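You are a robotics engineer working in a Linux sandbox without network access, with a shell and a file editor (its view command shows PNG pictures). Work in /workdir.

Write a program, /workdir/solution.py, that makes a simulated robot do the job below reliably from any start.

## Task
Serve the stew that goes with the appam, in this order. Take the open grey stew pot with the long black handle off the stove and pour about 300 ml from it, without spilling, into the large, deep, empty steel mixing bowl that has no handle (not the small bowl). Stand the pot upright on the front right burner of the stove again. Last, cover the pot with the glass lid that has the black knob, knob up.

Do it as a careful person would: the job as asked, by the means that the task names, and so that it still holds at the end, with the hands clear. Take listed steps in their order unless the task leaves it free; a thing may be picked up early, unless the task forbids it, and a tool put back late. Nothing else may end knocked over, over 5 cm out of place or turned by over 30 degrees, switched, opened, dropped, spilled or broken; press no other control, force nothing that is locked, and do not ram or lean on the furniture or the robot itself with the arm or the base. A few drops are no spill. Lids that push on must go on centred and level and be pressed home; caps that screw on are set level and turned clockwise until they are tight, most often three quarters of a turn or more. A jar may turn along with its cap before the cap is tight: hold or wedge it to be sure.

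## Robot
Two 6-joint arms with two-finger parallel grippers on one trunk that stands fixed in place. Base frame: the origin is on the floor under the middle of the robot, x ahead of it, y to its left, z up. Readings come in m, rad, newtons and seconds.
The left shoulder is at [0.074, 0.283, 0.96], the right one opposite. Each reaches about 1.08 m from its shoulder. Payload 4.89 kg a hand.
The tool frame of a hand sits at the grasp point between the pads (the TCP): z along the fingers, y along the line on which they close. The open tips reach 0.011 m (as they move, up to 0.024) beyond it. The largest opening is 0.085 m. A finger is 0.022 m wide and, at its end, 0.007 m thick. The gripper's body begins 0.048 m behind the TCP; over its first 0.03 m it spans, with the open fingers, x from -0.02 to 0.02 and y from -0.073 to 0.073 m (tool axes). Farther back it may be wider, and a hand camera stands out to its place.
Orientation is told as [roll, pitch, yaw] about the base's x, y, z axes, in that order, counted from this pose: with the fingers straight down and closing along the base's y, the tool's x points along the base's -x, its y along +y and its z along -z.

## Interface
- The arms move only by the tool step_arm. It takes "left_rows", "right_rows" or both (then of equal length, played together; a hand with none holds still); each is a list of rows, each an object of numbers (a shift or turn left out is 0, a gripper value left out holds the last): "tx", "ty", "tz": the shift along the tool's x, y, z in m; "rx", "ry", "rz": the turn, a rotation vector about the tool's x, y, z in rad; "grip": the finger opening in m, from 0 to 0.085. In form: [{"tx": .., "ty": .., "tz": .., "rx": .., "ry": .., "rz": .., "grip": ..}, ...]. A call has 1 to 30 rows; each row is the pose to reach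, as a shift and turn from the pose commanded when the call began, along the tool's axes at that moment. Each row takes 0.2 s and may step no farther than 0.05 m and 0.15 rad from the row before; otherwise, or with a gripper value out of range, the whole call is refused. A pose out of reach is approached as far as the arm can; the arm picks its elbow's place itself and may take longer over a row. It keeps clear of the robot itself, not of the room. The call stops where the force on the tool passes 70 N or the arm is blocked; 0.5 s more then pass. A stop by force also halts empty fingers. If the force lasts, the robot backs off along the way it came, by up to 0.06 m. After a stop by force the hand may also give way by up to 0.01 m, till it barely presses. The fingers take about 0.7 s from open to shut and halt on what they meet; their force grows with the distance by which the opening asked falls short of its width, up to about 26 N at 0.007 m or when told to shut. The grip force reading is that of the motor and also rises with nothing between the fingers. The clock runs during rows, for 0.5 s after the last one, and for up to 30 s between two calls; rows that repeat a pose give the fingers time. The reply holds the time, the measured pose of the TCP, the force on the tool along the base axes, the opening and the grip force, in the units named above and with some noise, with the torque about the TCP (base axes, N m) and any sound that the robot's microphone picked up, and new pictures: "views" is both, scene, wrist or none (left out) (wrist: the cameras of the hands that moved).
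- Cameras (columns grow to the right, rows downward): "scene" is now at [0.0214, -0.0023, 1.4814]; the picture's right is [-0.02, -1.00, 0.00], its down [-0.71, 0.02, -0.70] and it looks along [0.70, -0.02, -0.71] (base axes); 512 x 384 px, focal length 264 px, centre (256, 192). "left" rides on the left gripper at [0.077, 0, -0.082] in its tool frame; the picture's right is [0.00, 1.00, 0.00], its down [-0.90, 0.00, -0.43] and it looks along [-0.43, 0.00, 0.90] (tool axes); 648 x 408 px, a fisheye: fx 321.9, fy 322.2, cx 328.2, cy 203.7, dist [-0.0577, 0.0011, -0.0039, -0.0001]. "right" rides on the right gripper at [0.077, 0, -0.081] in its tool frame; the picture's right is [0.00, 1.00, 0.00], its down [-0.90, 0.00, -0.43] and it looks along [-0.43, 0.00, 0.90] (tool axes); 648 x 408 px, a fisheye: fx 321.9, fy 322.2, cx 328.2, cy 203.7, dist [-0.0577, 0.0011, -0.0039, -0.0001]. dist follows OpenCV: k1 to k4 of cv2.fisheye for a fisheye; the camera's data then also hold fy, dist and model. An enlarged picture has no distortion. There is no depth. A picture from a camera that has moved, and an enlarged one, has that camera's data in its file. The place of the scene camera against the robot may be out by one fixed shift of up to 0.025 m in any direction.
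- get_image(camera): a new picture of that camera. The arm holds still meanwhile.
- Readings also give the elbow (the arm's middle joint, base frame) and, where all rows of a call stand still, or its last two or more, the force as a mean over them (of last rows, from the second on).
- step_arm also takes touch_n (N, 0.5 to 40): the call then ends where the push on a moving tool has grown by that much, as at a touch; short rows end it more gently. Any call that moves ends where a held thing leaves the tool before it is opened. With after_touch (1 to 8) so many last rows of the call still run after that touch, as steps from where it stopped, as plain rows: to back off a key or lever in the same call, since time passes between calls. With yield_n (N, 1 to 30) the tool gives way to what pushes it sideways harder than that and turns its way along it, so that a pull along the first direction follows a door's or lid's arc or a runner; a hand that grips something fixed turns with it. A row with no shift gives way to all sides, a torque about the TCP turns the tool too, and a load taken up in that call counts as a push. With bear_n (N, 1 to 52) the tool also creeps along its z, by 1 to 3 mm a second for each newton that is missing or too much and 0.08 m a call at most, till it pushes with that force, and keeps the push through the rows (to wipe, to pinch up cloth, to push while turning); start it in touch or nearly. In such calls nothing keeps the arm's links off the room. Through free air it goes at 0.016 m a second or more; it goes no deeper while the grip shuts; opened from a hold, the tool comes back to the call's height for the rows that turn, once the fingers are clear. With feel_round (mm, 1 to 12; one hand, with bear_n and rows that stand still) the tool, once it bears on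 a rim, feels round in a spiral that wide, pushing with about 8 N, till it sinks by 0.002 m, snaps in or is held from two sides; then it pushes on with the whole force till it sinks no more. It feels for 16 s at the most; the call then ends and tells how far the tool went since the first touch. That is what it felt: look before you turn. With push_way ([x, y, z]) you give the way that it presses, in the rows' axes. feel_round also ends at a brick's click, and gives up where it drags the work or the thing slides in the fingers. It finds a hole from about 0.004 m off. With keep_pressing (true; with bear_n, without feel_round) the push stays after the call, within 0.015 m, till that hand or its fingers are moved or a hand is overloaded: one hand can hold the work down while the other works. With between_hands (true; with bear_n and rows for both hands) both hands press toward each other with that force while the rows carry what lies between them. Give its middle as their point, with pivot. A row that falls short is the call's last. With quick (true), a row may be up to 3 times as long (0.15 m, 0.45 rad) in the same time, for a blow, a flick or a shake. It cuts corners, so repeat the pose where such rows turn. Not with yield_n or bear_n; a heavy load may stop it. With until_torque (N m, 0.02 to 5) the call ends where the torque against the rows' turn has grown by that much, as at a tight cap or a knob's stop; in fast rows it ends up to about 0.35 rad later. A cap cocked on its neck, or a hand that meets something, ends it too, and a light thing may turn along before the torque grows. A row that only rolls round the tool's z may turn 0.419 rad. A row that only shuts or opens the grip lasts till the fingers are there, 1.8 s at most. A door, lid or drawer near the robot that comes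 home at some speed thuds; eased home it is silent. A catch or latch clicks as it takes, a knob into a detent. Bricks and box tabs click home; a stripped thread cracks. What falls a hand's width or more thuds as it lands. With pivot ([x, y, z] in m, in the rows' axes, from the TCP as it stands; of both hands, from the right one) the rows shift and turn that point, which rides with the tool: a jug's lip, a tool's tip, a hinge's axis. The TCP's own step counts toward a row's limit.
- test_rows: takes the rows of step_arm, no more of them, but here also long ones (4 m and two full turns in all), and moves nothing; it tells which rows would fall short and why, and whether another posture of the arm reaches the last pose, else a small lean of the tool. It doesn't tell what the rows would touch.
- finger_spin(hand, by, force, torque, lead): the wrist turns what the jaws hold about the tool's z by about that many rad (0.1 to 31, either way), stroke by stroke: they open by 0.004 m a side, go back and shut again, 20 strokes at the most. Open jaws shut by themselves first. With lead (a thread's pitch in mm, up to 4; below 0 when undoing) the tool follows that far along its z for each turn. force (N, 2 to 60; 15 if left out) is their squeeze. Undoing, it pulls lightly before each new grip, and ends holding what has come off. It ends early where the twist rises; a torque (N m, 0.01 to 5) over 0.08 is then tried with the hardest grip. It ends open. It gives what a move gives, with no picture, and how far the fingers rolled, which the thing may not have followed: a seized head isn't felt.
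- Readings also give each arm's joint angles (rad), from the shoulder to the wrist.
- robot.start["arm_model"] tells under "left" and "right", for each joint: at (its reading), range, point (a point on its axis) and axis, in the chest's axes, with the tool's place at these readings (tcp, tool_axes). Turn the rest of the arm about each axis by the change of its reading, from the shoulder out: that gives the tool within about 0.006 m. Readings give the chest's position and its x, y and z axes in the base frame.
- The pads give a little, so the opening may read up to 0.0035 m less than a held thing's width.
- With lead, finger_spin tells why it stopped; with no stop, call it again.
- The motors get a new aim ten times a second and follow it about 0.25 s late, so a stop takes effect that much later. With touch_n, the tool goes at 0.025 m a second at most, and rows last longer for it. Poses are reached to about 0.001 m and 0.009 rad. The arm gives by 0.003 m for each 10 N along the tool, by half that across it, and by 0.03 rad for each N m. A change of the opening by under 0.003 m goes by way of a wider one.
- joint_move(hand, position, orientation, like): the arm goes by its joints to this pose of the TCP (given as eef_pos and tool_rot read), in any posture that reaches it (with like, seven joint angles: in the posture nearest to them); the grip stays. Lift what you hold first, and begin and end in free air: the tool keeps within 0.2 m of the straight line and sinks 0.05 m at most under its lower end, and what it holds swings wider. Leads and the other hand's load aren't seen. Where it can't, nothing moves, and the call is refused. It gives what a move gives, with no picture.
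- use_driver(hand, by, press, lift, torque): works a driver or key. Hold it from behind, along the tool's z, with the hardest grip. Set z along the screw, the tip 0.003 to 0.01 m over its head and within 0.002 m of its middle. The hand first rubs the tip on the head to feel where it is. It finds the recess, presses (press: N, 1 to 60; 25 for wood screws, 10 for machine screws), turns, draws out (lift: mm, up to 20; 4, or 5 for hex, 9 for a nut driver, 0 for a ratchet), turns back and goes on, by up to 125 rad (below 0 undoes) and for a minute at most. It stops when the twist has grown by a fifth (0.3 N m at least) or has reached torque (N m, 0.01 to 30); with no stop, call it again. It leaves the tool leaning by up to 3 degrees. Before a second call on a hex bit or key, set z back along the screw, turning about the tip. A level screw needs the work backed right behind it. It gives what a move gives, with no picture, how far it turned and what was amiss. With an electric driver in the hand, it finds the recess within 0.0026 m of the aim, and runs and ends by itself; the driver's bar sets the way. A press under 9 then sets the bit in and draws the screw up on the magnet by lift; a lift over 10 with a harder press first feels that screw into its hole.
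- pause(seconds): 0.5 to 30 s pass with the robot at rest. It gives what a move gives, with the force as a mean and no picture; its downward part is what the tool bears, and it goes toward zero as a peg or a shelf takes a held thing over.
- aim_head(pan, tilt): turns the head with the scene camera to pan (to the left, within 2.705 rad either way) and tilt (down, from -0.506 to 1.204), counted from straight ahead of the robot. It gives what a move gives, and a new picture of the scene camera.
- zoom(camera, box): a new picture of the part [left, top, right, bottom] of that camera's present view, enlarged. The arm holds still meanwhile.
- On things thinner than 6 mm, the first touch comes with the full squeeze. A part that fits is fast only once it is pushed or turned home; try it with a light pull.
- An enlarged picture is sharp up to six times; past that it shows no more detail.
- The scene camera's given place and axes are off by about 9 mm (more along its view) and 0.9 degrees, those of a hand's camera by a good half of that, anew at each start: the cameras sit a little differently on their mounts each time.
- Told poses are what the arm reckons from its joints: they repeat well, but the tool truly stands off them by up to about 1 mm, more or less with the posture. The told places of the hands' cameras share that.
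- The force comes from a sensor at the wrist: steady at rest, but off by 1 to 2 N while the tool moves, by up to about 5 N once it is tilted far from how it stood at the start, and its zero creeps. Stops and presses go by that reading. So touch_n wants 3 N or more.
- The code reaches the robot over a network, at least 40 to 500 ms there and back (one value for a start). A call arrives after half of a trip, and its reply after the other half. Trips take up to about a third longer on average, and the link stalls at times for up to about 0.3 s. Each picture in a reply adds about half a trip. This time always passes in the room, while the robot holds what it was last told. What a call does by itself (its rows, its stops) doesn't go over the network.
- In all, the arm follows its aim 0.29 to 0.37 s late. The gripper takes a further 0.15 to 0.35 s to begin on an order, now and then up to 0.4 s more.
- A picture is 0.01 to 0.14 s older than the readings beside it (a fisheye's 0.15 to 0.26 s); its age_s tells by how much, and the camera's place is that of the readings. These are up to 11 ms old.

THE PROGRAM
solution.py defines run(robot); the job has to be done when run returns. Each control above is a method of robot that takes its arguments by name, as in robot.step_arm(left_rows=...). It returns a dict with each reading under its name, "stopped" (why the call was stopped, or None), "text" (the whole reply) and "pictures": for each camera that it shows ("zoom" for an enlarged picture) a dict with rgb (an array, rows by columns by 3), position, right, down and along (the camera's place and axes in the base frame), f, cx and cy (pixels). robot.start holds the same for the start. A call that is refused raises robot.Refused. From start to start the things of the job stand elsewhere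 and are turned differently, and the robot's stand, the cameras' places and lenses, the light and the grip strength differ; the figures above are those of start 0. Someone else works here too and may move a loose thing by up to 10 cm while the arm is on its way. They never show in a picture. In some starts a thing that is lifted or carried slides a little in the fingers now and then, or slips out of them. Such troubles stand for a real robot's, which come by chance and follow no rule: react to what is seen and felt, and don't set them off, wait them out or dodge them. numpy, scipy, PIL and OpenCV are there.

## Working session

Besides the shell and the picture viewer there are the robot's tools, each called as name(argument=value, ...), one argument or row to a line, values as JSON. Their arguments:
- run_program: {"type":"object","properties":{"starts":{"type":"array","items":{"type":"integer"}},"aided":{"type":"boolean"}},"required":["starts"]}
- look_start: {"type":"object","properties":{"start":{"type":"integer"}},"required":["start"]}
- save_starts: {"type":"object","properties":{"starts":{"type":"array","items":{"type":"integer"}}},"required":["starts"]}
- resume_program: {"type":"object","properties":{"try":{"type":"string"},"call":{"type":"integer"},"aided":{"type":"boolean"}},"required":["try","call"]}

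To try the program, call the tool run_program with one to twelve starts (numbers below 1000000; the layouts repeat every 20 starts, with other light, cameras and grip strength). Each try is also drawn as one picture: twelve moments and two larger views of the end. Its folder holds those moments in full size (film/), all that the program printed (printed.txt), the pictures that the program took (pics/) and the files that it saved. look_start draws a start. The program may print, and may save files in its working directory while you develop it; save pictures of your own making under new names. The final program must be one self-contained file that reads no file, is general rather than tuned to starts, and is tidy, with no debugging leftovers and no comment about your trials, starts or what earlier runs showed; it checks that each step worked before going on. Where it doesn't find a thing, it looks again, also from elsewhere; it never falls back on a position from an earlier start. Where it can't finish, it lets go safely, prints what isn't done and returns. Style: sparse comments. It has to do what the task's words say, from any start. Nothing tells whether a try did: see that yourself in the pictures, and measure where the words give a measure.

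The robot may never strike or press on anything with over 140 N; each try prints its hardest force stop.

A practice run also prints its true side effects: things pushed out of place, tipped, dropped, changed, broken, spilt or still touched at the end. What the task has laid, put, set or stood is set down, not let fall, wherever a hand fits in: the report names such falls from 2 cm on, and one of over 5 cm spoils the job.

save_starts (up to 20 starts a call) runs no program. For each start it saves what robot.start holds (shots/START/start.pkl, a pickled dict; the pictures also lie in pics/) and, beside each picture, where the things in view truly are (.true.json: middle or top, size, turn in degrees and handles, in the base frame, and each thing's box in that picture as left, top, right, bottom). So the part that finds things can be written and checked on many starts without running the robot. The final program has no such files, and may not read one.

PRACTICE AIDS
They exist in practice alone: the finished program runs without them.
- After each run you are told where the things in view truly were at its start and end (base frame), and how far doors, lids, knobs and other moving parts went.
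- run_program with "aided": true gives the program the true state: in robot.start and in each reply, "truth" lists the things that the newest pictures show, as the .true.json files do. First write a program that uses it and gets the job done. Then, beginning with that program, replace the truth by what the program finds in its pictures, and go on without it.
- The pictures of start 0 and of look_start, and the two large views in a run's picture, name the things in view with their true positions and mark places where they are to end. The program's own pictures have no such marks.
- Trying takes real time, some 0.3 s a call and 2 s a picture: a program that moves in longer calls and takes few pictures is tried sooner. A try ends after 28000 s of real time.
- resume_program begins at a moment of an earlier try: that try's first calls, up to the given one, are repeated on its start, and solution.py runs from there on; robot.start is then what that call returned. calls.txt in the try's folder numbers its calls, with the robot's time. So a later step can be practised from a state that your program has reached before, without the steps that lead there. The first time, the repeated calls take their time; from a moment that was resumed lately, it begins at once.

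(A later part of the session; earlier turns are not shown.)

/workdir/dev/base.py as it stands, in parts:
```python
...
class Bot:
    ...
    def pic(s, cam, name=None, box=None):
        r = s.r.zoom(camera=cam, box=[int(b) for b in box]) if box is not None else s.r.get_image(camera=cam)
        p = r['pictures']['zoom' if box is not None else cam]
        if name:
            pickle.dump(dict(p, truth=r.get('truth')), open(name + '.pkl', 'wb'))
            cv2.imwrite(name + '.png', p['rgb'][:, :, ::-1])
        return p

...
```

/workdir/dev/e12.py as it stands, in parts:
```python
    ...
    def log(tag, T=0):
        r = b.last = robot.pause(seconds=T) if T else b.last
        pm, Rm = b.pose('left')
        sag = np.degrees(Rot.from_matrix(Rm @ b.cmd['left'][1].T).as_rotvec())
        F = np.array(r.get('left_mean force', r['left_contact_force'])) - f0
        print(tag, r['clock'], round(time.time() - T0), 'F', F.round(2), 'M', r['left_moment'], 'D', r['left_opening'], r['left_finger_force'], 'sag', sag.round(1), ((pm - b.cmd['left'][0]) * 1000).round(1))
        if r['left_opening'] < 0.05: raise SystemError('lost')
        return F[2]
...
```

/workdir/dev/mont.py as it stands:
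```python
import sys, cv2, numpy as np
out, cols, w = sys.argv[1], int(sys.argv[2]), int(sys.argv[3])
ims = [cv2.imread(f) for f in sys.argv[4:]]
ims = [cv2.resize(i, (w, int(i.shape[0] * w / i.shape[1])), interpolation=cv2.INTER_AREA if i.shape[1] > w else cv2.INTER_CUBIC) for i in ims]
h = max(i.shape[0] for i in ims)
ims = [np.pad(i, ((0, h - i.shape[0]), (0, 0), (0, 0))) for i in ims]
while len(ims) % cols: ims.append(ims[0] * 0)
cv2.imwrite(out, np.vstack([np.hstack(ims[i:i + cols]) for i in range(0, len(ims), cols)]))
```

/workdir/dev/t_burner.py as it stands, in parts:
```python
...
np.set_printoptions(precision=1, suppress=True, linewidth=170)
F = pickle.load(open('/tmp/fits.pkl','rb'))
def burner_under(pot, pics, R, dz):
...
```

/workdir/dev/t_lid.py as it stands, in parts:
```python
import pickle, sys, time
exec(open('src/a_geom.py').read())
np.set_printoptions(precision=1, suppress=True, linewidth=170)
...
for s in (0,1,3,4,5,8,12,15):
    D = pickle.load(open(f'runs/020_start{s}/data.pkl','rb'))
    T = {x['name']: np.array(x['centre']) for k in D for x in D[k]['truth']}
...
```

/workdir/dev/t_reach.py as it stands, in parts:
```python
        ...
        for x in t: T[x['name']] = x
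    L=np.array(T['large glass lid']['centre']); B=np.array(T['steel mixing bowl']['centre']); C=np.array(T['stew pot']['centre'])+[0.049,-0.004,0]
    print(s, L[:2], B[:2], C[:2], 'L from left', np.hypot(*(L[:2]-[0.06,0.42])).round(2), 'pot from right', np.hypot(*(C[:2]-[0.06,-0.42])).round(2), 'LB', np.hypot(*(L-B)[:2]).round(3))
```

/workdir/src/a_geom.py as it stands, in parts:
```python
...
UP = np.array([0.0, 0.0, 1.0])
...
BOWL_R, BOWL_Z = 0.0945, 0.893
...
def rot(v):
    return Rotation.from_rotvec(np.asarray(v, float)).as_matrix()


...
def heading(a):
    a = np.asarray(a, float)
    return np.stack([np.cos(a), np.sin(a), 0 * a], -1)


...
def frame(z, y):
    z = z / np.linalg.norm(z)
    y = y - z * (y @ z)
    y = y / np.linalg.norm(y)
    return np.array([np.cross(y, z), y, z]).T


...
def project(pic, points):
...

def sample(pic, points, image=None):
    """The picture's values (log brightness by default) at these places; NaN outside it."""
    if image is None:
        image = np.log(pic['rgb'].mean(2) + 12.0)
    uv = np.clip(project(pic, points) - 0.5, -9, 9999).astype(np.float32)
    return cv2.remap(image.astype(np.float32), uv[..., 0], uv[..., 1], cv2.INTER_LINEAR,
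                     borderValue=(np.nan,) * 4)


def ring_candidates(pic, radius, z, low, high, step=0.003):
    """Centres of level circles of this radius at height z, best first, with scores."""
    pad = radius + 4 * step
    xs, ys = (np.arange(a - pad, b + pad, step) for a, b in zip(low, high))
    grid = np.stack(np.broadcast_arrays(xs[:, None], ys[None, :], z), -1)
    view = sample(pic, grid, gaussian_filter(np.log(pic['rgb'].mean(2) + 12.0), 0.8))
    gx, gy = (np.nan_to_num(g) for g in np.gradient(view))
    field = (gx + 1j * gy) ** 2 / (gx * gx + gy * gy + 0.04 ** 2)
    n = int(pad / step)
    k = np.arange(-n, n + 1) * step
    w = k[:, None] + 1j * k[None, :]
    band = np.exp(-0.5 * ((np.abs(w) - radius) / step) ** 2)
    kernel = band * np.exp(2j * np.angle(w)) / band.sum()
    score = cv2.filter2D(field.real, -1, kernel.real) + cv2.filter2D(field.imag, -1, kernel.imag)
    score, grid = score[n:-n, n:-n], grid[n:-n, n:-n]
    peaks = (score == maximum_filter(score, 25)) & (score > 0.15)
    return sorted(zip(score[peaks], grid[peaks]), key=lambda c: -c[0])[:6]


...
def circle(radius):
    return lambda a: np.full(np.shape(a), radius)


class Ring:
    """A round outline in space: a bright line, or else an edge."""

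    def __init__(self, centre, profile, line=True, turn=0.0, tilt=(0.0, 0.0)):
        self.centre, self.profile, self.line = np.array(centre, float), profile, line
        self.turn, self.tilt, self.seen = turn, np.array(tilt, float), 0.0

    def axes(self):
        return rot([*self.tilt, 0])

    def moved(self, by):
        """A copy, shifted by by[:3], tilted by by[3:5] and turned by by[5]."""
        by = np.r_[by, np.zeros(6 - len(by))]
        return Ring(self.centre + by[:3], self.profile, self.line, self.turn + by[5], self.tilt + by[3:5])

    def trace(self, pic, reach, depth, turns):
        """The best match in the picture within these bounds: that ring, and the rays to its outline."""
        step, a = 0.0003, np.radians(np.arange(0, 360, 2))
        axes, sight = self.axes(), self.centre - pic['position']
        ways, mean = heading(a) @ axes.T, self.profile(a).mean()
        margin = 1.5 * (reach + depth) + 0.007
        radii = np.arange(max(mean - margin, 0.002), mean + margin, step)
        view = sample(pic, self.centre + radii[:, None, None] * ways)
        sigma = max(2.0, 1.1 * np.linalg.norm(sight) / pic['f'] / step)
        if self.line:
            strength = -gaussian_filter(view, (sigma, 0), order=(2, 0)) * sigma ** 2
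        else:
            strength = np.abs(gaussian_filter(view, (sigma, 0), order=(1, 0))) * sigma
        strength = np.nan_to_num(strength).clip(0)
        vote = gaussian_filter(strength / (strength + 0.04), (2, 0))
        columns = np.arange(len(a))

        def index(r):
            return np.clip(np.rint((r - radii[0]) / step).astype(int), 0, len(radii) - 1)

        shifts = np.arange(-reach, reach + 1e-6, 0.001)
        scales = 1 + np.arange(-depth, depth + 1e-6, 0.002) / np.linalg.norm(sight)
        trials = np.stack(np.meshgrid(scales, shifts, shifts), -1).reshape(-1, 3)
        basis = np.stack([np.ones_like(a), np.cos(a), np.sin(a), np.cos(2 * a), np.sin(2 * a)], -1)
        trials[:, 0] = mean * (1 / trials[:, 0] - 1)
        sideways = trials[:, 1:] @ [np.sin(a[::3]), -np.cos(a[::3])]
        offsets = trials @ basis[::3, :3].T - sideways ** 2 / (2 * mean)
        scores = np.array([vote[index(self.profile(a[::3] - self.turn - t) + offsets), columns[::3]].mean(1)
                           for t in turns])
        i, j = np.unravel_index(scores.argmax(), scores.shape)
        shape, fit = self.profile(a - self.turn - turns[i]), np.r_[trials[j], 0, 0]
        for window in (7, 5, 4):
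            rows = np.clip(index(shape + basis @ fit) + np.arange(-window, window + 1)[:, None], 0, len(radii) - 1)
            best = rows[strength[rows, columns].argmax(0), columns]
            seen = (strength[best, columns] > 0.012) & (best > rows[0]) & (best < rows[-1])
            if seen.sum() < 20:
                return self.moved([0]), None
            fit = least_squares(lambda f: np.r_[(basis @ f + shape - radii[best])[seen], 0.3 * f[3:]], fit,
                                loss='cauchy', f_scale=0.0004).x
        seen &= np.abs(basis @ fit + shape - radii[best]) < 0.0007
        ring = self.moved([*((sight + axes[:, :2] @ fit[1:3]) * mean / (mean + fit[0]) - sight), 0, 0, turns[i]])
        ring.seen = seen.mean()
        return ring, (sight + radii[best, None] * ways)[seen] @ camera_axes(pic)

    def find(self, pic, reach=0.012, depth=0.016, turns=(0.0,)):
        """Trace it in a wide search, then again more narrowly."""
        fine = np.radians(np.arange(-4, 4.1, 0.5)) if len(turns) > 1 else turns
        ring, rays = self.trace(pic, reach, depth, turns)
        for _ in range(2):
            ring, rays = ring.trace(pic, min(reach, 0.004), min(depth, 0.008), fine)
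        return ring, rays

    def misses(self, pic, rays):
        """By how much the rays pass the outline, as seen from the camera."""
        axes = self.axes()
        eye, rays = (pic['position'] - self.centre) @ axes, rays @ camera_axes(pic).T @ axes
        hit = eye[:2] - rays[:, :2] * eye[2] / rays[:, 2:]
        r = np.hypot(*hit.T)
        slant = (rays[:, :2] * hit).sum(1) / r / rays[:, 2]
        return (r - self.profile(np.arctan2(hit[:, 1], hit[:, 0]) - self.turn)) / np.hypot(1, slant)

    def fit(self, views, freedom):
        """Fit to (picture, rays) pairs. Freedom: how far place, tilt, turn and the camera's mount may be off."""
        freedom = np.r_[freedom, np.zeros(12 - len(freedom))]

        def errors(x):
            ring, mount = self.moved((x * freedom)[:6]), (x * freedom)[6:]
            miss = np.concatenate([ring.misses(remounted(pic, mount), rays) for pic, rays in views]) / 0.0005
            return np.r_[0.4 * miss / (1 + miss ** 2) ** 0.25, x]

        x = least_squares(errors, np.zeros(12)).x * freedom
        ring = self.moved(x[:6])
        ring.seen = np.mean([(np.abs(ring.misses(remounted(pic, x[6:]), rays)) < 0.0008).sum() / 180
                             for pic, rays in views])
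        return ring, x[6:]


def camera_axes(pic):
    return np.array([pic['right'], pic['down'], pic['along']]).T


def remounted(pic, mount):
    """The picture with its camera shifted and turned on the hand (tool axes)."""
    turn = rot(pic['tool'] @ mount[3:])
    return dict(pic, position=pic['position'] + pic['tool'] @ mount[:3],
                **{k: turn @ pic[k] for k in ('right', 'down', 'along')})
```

```bash
cd /workdir; cp src/a_geom.py dev/a_geom_polar.py; python - <<'E'
s = open('src/a_geom.py').read()
i = s.index('class Ring:')
j = s.index('def camera_axes')
s = s[:i] + '''class Ring:
    """A round outline in space: a bright line of some width, or else (width 0) an edge."""

    ANGLES = np.radians(np.arange(0, 360, 2))

    def __init__(self, centre, profile, width, axes=np.eye(3)):
        self.centre, self.profile, self.width, self.axes = np.array(centre, float), profile, width, axes
        self.seen = 0.0

    def moved(self, shift, turn=np.zeros(3)):
        """A copy, shifted and turned about its own axes."""
        return Ring(self.centre + shift, self.profile, self.width, self.axes @ rot(turn))

    def trace(self, pic, reach, turns=(0.0,)):
        """The best match within reach in the picture, and the rays (camera axes) to its outline."""
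        a, step = self.ANGLES, 0.5
        ways, mean = heading(a) @ self.axes.T, self.profile(a).mean()
        base = self.centre + mean * ways
        uv = project(pic, base)
        normal = (np.roll(uv, -1, 0) - np.roll(uv, 1, 0)) @ [[0, 1], [-1, 0]]
        normal /= np.linalg.norm(normal, axis=1, keepdims=True) + 1e-9
        sight = self.centre - pic['position']
        scale, axes = pic['f'] / np.linalg.norm(sight), frame(sight, pic['down']) * [1, 1, 1.5]
        radial, *gains = (((project(pic, base + 1e-4 * v) - uv) * normal).sum(1) / 1e-4 for v in (ways, *axes.T))
        gains = np.array(gains)

        span = int((2.5 * reach + 0.008) * scale / step) + 16
        view = pixels(brightness(pic), uv + np.arange(-span, span + 1)[:, None, None] * step * normal)
        sigma = max(1.1, 0.4 * self.width * scale) / step
        if self.width:
            strength = -gaussian_filter(view, (sigma, 0), order=(2, 0)) * sigma ** 2
        else:
            strength = np.abs(gaussian_filter(view, (sigma, 0), order=(1, 0))) * sigma
        strength = np.nan_to_num(strength).clip(0)
        vote = gaussian_filter(strength / (strength + 0.04), (max(1.5, 0.05 * reach * scale / step), 0))
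        columns = np.arange(len(a))

        def rows(offsets):
            return np.clip(np.rint(offsets / step).astype(int) + span, 0, 2 * span)

        shifts = np.linspace(-reach, reach, 21)
        trials = np.stack(np.meshgrid(shifts, shifts, shifts), -1).reshape(-1, 3)
        shapes = [(self.profile(a - t) - mean) * radial for t in turns]
        offsets = trials @ gains[:, ::3]
        scores = np.array([vote[rows(s[::3] + offsets), columns[::3]].mean(1) for s in shapes])
        i, j = np.unravel_index(scores.argmax(), scores.shape)
        window = rows(shapes[i] + trials[j] @ gains + np.arange(-7, 8)[:, None] * step).clip(1, 2 * span - 1)
        best = window[strength[window, columns].argmax(0), columns]
        low, top, high = (strength[best + k, columns] for k in (-1, 0, 1))
        seen = (top > 0.012) & (top > low) & (top > high)
        peak = best - span + 0.5 * (high - low) / np.maximum(2 * top - low - high, 1e-9)
        ring = self.moved(axes @ trials[j], UP * turns[i])
        return ring, rays_through(pic, (uv + peak[:, None] * step * normal)[seen])

    def misses(self, pic, rays):
        """By how much the rays pass the outline, as seen from the camera."""
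        eye, rays = (pic['position'] - self.centre) @ self.axes, rays @ camera_axes(pic).T @ self.axes
        hit = eye[:2] - rays[:, :2] * eye[2] / rays[:, 2:]
        r = np.hypot(*hit.T)
        slant = (rays[:, :2] * hit).sum(1) / r / rays[:, 2]
        return (r - self.profile(np.arctan2(hit[:, 1], hit[:, 0]))) / np.hypot(1, slant)

    def fit(self, views, tilt, calibrate=False):
        """Fit to (picture, rays) pairs. Returns the ring, and the correction of the camera's mount."""
        freedom = np.r_[[0.03] * 3, tilt, tilt, 0.1, np.repeat([0.004, 0.007], 3) * calibrate]

        def unpack(x):
            shift, turn, *mount = (x * freedom).reshape(4, 3)
            ring, mount = self.moved(shift, turn), np.ravel(mount)
            return ring, mount, np.concatenate([ring.misses(remounted(p, mount), rays) for p, rays in views])

        def errors(x):
            miss = unpack(x)[2] / 0.0005
            return np.r_[0.4 * miss / (1 + miss ** 2) ** 0.3, x]

        ring, mount, miss = unpack(least_squares(errors, np.zeros(12), max_nfev=30).x)
        ring.seen = (np.abs(miss) < 0.0008).sum() / len(self.ANGLES) / len(views)
        return ring, mount

    def find(self, pic, reach=0.015, tilt=0.01, turns=(0.0,)):
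        """The ring as this picture shows it, within reach of its present place."""
        ring = self
        for bound in (reach, 0.005, 0.002):
            ring, rays = ring.trace(pic, bound, turns)
            ring, _ = ring.fit([(pic, rays)], tilt)
            turns = np.radians([-4, -2, 0, 2, 4]) if len(turns) > 1 else turns
        return ring


def rays_through(pic, uv):
    xy = (uv - [pic['cx'], pic['cy']]) / [pic['f'], pic.get('fy', pic['f'])]
    r = np.hypot(*xy.T) + 1e-12
    t = np.arctan(r)
    if pic.get('model') == 'fisheye':
        for _ in range(12):
            t = np.minimum(r / np.polyval([*pic['dist'][::-1], 1], t * t), 1.4)
    return np.c_[xy * (np.sin(t) / r)[:, None], np.cos(t)]


''' + s[j:]
i = s.index('def sample'); j = s.index('def ring_candidates')
s = s[:i] + '''def brightness(pic):
    return np.log(pic['rgb'].mean(2, dtype=np.float32) + 12)


def pixels(image, uv):
    """The image's values at these places; NaN outside it."""
    uv = np.clip(uv - 0.5, -9, 9999).astype(np.float32)
    return cv2.remap(image, uv[..., 0], uv[..., 1], cv2.INTER_LINEAR, borderValue=np.nan)


def sample(pic, points, blur=0.0):
    return pixels(gaussian_filter(brightness(pic), blur), project(pic, points))


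''' + s[j:]
s = s.replace("view = sample(pic, grid, gaussian_filter(np.log(pic['rgb'].mean(2) + 12.0), 0.8))", "view = sample(pic, grid, 0.8)")
open('src/a_geom.py','w').write(s)
E
cat > dev/t_trace.py <<'E'
import pickle, sys, time
exec(open('src/a_geom.py').read())
np.set_printoptions(precision=1, suppress=True, linewidth=170)
rng = np.random.default_rng(int(sys.argv[1]) if len(sys.argv)>1 else 0)
def desc(r, C): 
    return f"{(r.centre-C)*1000} n{np.degrees(r.axes[:2,2])} {np.degrees(np.arctan2(r.axes[1,0], r.axes[0,0]))%60:.1f} seen {r.seen:.2f}"
def settle(rings, pics, tilt):
    ring, mount = max(rings, key=lambda r: r.seen).fit([(p, r.trace(p, 0.001)[1]) for r, p in zip(rings, pics)], tilt, True)
    return ring, mount
out = {}
for s in (0,1,3,4,5,8,12,15):
    D = pickle.load(open(f'runs/020_start{s}/data.pkl','rb'))
    for k in D:
        if D[k]['tool'] is not None: D[k]['tool'] = D[k]['tool'][1]
    T = {x['name']: np.array(x['centre']) for k in D for x in D[k]['truth']}
    C = T['stew pot'] + [0.034, -0.011, 0.047]
    t0=time.time()
    pot = Ring(C + rng.uniform(-.008,.008,3), lug_profile, 0.001)
    pics=[]; rings=[]
    for k in ('top-90','top0','top90','side'):
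        ring = pot.find(D[k], 0.02, 0.03, np.radians(np.arange(0,60,4)))
        print('  ',s,k,desc(ring,C))
        if ring.seen>0.75: pics.append(D[k]); rings.append(ring)
    pot, mount = settle(rings, pics, 0.05)
    print(s,'all',desc(pot,C), mount[:3]*1000, np.degrees(mount[3:]), round(time.time()-t0,1))
    out[s]=(pot.centre,pot.axes,mount)
pickle.dump(out, open('/tmp/fits.pkl','wb'))
E
python dev/t_trace.py
```

```text
   0 top-90 [1.6 1.3 0.9] n[0.  1.9] 21.1 seen 0.98
   0 top0 [-0.   0.2  0.6] n[-0.1  1.8] 21.0 seen 1.00
   0 top90 [ 0.5 -0.4  0.9] n[-0.1  1.8] 21.1 seen 0.99
   0 side [-0.9 -0.6  0. ] n[0.1 2.3] 20.6 seen 1.00
0 all [ 1.5  0.2 -1.4] n[0.  1.8] 20.7 seen 0.99 [-1.  -0.4  2.4] [-0.1  0.   0.3] 1.7
   1 top-90 [-5.4 -3.8 -2.5] n[0.2 1.6] 20.2 seen 0.98
   1 top0 [ 2.5 -5.9  0.3] n[-0.   1.7] 20.0 seen 1.00
   1 top90 [4.6 3.3 1.1] n[-0.3  1.7] 20.0 seen 0.98
   1 side [-2.8  5.7 -6.3] n[0.1 1.3] 20.5 seen 1.00
1 all [ 0.4 -0.  -3. ] n[0.  1.6] 20.5 seen 0.99 [3.  3.5 2.2] [-0.3  0.1 -0.4] 2.0
   3 top-90 [ 6.7  2.4 -2.3] n[0.2 1.8] 20.7 seen 0.98
   3 top0 [-1.5  3.2 -4.1] n[-0.2  2.3] 21.1 seen 1.00
   3 top90 [-2.2 -5.1 -4.2] n[-0.4  1.9] 21.2 seen 0.99
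   3 side [ 1.1 -9.9  1.6] n[-0.   1.9] 21.5 seen 0.75
3 all [ 2.2 -1.4 -3.2] n[-0.2  1.9] 21.0 seen 0.99 [-3.6 -5.7 -0. ] [-0.3 -0.   0.1] 1.9
   4 top-90 [ 1.4 -5.7 -4. ] n[0.2 2.1] 20.1 seen 0.98
   4 top0 [ 6.3 -2.2 -2. ] n[-0.5  1.8] 20.1 seen 1.00
   4 top90 [ 3.   2.7 -3.5] n[-0.3  1.3] 20.2 seen 0.99
   4 side [ 3.   0.3 -5.7] n[0.4 1.4] 20.6 seen 1.00
4 all [ 1.7 -1.2 -1.2] n[-0.1  1.8] 20.6 seen 0.99 [ 2.3 -0.7 -3.1] [-0.2  0.4 -0.4] 1.8
   5 top-90 [-0.9 -0.7 -0.2] n[0.3 2.1] 20.5 seen 0.98
   5 top0 [ 0.6 -0.2  0.9] n[-0.4  2. ] 20.6 seen 1.00
   5 top90 [0.1 1.7 0.2] n[-0.2  1.5] 20.6 seen 1.00
   5 side [-1.3 -0.3 -3.4] n[0.4 1.9] 20.4 seen 1.00
5 all [-0.   0.1 -1.8] n[0.1 1.6] 20.1 seen 1.00 [-1.2 -0.2  1. ] [-0.3  0.5  0.5] 1.6
   8 top-90 [-1.1  1.9  8.4] n[0.  2.1] 20.3 seen 0.96
   8 top0 [-1.2  0.9  8.7] n[-0.5  1.8] 20.3 seen 1.00
   8 top90 [-0.2  0.7  8.8] n[-0.3  1.4] 20.5 seen 0.98
   8 side [-8.6  1.5  0.9] n[0.4 1.6] 20.5 seen 1.00
8 all [ 2.2  1.5 -1.2] n[-0.1  1.8] 20.6 seen 0.99 [-2.2 -0.4  9.8] [-0.1  0.4 -0.3] 2.1
   12 top-90 [ 1.7  2.2 -6.7] n[-0.9  1.7] 20.4 seen 0.97
   12 top0 [-0.2 -0.1 -8.9] n[0.1 0.9] 20.7 seen 1.00
   12 top90 [ 2.  -2.2 -8. ] n[0.8 1.9] 20.4 seen 0.99
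   12 side [ 5.3  1.  -0.1] n[0.2 2. ] 19.6 seen 1.00
12 all [ 0.5  0.2 -2.1] n[0.1 2. ] 20.6 seen 0.99 [-1.9  3.7 -5.2] [ 0.9 -0.1 -0.3] 1.9
   15 top-90 [ 3.6  5.2 -4.6] n[0.4 1.1] 20.0 seen 0.96
   15 top0 [-2.5  1.4 -5.7] n[0.4 1.6] 19.7 seen 0.98
   15 top90 [ 0.5 -4.9 -4.6] n[-0.3  2. ] 19.6 seen 0.98
   15 side [ 6.  -0.1  2.5] n[-0.3  0.9] 20.5 seen 1.00
15 all [ 1.6  0.4 -1.6] n[0.  1.5] 20.2 seen 0.98 [-3.5 -3.5 -2.6] [-0.3 -0.3 -0.5] 2.4
```

```bash
cd /workdir; cat > dev/t_held.py <<'E'
import pickle, sys, time
exec(open('src/a_geom.py').read())
np.set_printoptions(precision=1, suppress=True, linewidth=170)
def desc(r, C): 
    return f"{(r.centre-C)*1000} n{np.degrees(r.axes[:2,2])} {np.degrees(np.arctan2(r.axes[1,0], r.axes[0,0]))%60:.1f} seen {r.seen:.2f}"
def draw(pic, rings, name):
    im = cv2.resize(pic['rgb'][:,:,::-1], None, fx=2, fy=2, interpolation=cv2.INTER_CUBIC)
    for r in rings:
        a = r.ANGLES
        for u in project(pic, r.centre + r.profile(a)[:,None]*(heading(a)@r.axes.T)): cv2.circle(im, (int(u[0]*32-8), int(u[1]*32-8)), 16, (0,0,255), -1, cv2.LINE_AA, 4)
    cv2.imwrite(name, im)
F = pickle.load(open('/tmp/fits.pkl','rb'))
for s in (0,3):
    c, axes, mount = F[s]
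    pot = Ring(c, lug_profile, 0.001, axes)
    for k, dz in (('seat',0),('held',0.055)):
        pic = pickle.load(open(f'runs/019_start{s}/{k}.pkl','rb'))
        Ct = np.array([[0, 1, 0], [-0.903, 0, -0.4295], [-0.4295, 0, 0.903]]).T
        pic['tool'] = camera_axes(pic) @ Ct.T
        pic = remounted(pic, mount)
        print([x for x in pic['truth'] if x['name']=='stew pot'])
        for rep in range(3):
            r = pot.moved(UP*dz + np.random.uniform(-.004,.004,3)).find(pic, 0.015, 0.1, np.radians([-6,-3,0,3,6]))
            print(s, k, desc(r, c))
        draw(pic, [r], f'/tmp/d/h{s}{k}.png')
    for k in ('r0','p0','r1'):
        pic = pickle.load(open(f'runs/019_start{s}/{k}.pkl','rb')); pic['tool']=np.eye(3)
        B = np.array([x for x in pic['truth'] if x['name']=='steel mixing bowl'][0]['centre']); B[2]=0.893
        cs = ring_candidates(pic, BOWL_R, BOWL_Z, B[:2]-0.13, B[:2]+0.13)
        print(k, [(round(a,2), ((b-B)*1000).round()) for a,b in cs[:3]])
        r = Ring(cs[0][1], circle(BOWL_R), 0).find(pic); print('   ', desc(r,B))
        draw(pic, [r], f'/tmp/d/h{s}{k}.png')
E
python dev/t_held.py; python dev/mont.py /tmp/m.png 2 900 /tmp/d/h{0,3}{seat,held}.png /tmp/d/h{0,3}r0.png
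```

```text
[{'name': 'stew pot', 'centre': [0.742, 0.355, 0.985], 'size': [0.208, 0.254, 0.092], 'yaw': -90.0, 'tilt': 2, 'foot_top_z': [0.935, 1.035]}]
0 seat [-1.2  0.5  1.4] n[-0.7  1.6] 20.2 seen 0.46
0 seat [-1.4  0.4  1.5] n[-0.7  1.6] 20.1 seen 0.46
0 seat [-4.  -1.6  1.2] n[0.8 2. ] 19.6 seen 0.42
[{'name': 'stew pot', 'centre': [0.742, 0.355, 1.045], 'size': [0.208, 0.254, 0.092], 'yaw': -93.0, 'tilt': 6, 'foot_top_z': [0.982, 1.108]}]
0 held [-6.   0.8 60.6] n[-1.   4.4] 17.4 seen 0.37
0 held [-6.5  0.4 60.9] n[-1.   4.6] 17.2 seen 0.36
0 held [-5.9  0.8 60.9] n[-1.3  4.2] 17.6 seen 0.39
r0 [(np.float32(0.57), array([4., 4., 0.])), (np.float32(0.27), array([-53., 130.,   0.])), (np.float32(0.19), array([121.,  79.,   0.]))]
    [1.1 0.6 4.1] n[-2.9 -0.9] 60.0 seen 0.71
p0 [(np.float32(0.64), array([4., 4., 0.])), (np.float32(0.2), array([130.,  82.,   0.]))]
    [1.1 0.6 4.9] n[-2.1 -1.4] 60.0 seen 0.75
r1 [(np.float32(0.59), array([4., 4., 0.])), (np.float32(0.31), array([-50., 130.,   0.])), (np.float32(0.19), array([124.,  82.,   0.]))]
    [1.1 0.5 4.2] n[-3.  -0.8] 60.0 seen 0.70
[{'name': 'stew pot', 'centre': [0.692, 0.255, 0.985], 'size': [0.208, 0.254, 0.092], 'yaw': -90.0, 'tilt': 2, 'foot_top_z': [0.935, 1.036]}]
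3 seat [-1.7 -0.1  4.4] n[-1.1  2.3] 19.5 seen 0.42
3 seat [-1.7 -0.1  4.4] n[-1.1  2.3] 19.5 seen 0.42
3 seat [-2.3 -0.3  2.6] n[0.4 1.8] 19.7 seen 0.40
[{'name': 'stew pot', 'centre': [0.692, 0.254, 1.044], 'size': [0.208, 0.254, 0.092], 'yaw': -94.0, 'tilt': 6, 'foot_top_z': [0.981, 1.107]}]
3 held [ 7.1 -4.  34.7] n[-1.1  0.2] 24.2 seen 0.48
3 held [26.9 17.1 29.3] n[-1.2  3.1] 22.9 seen 0.51
3 held [-13.1  -4.9  64.5] n[-0.1  3.9] 18.9 seen 0.30
r0 [(np.float32(0.56), array([13.,  1.,  0.])), (np.float32(0.25), array([-41., 127.,   0.]))]
    [ 8.2 -1.5  7.3] n[-0.9 -1.3] 60.0 seen 0.72
p0 [(np.float32(0.54), array([10.,  4.,  0.]))]
    [ 8.2 -1.6  7.4] n[-0.8 -1.1] 60.0 seen 0.74
r1 [(np.float32(0.57), array([13.,  4.,  0.])), (np.float32(0.26), array([-38., 130.,   0.])), (np.float32(0.26), array([67., -2.,  0.]))]
    [ 8.2 -1.5  7. ] n[-0.9 -1.4] 60.0 seen 0.74
```

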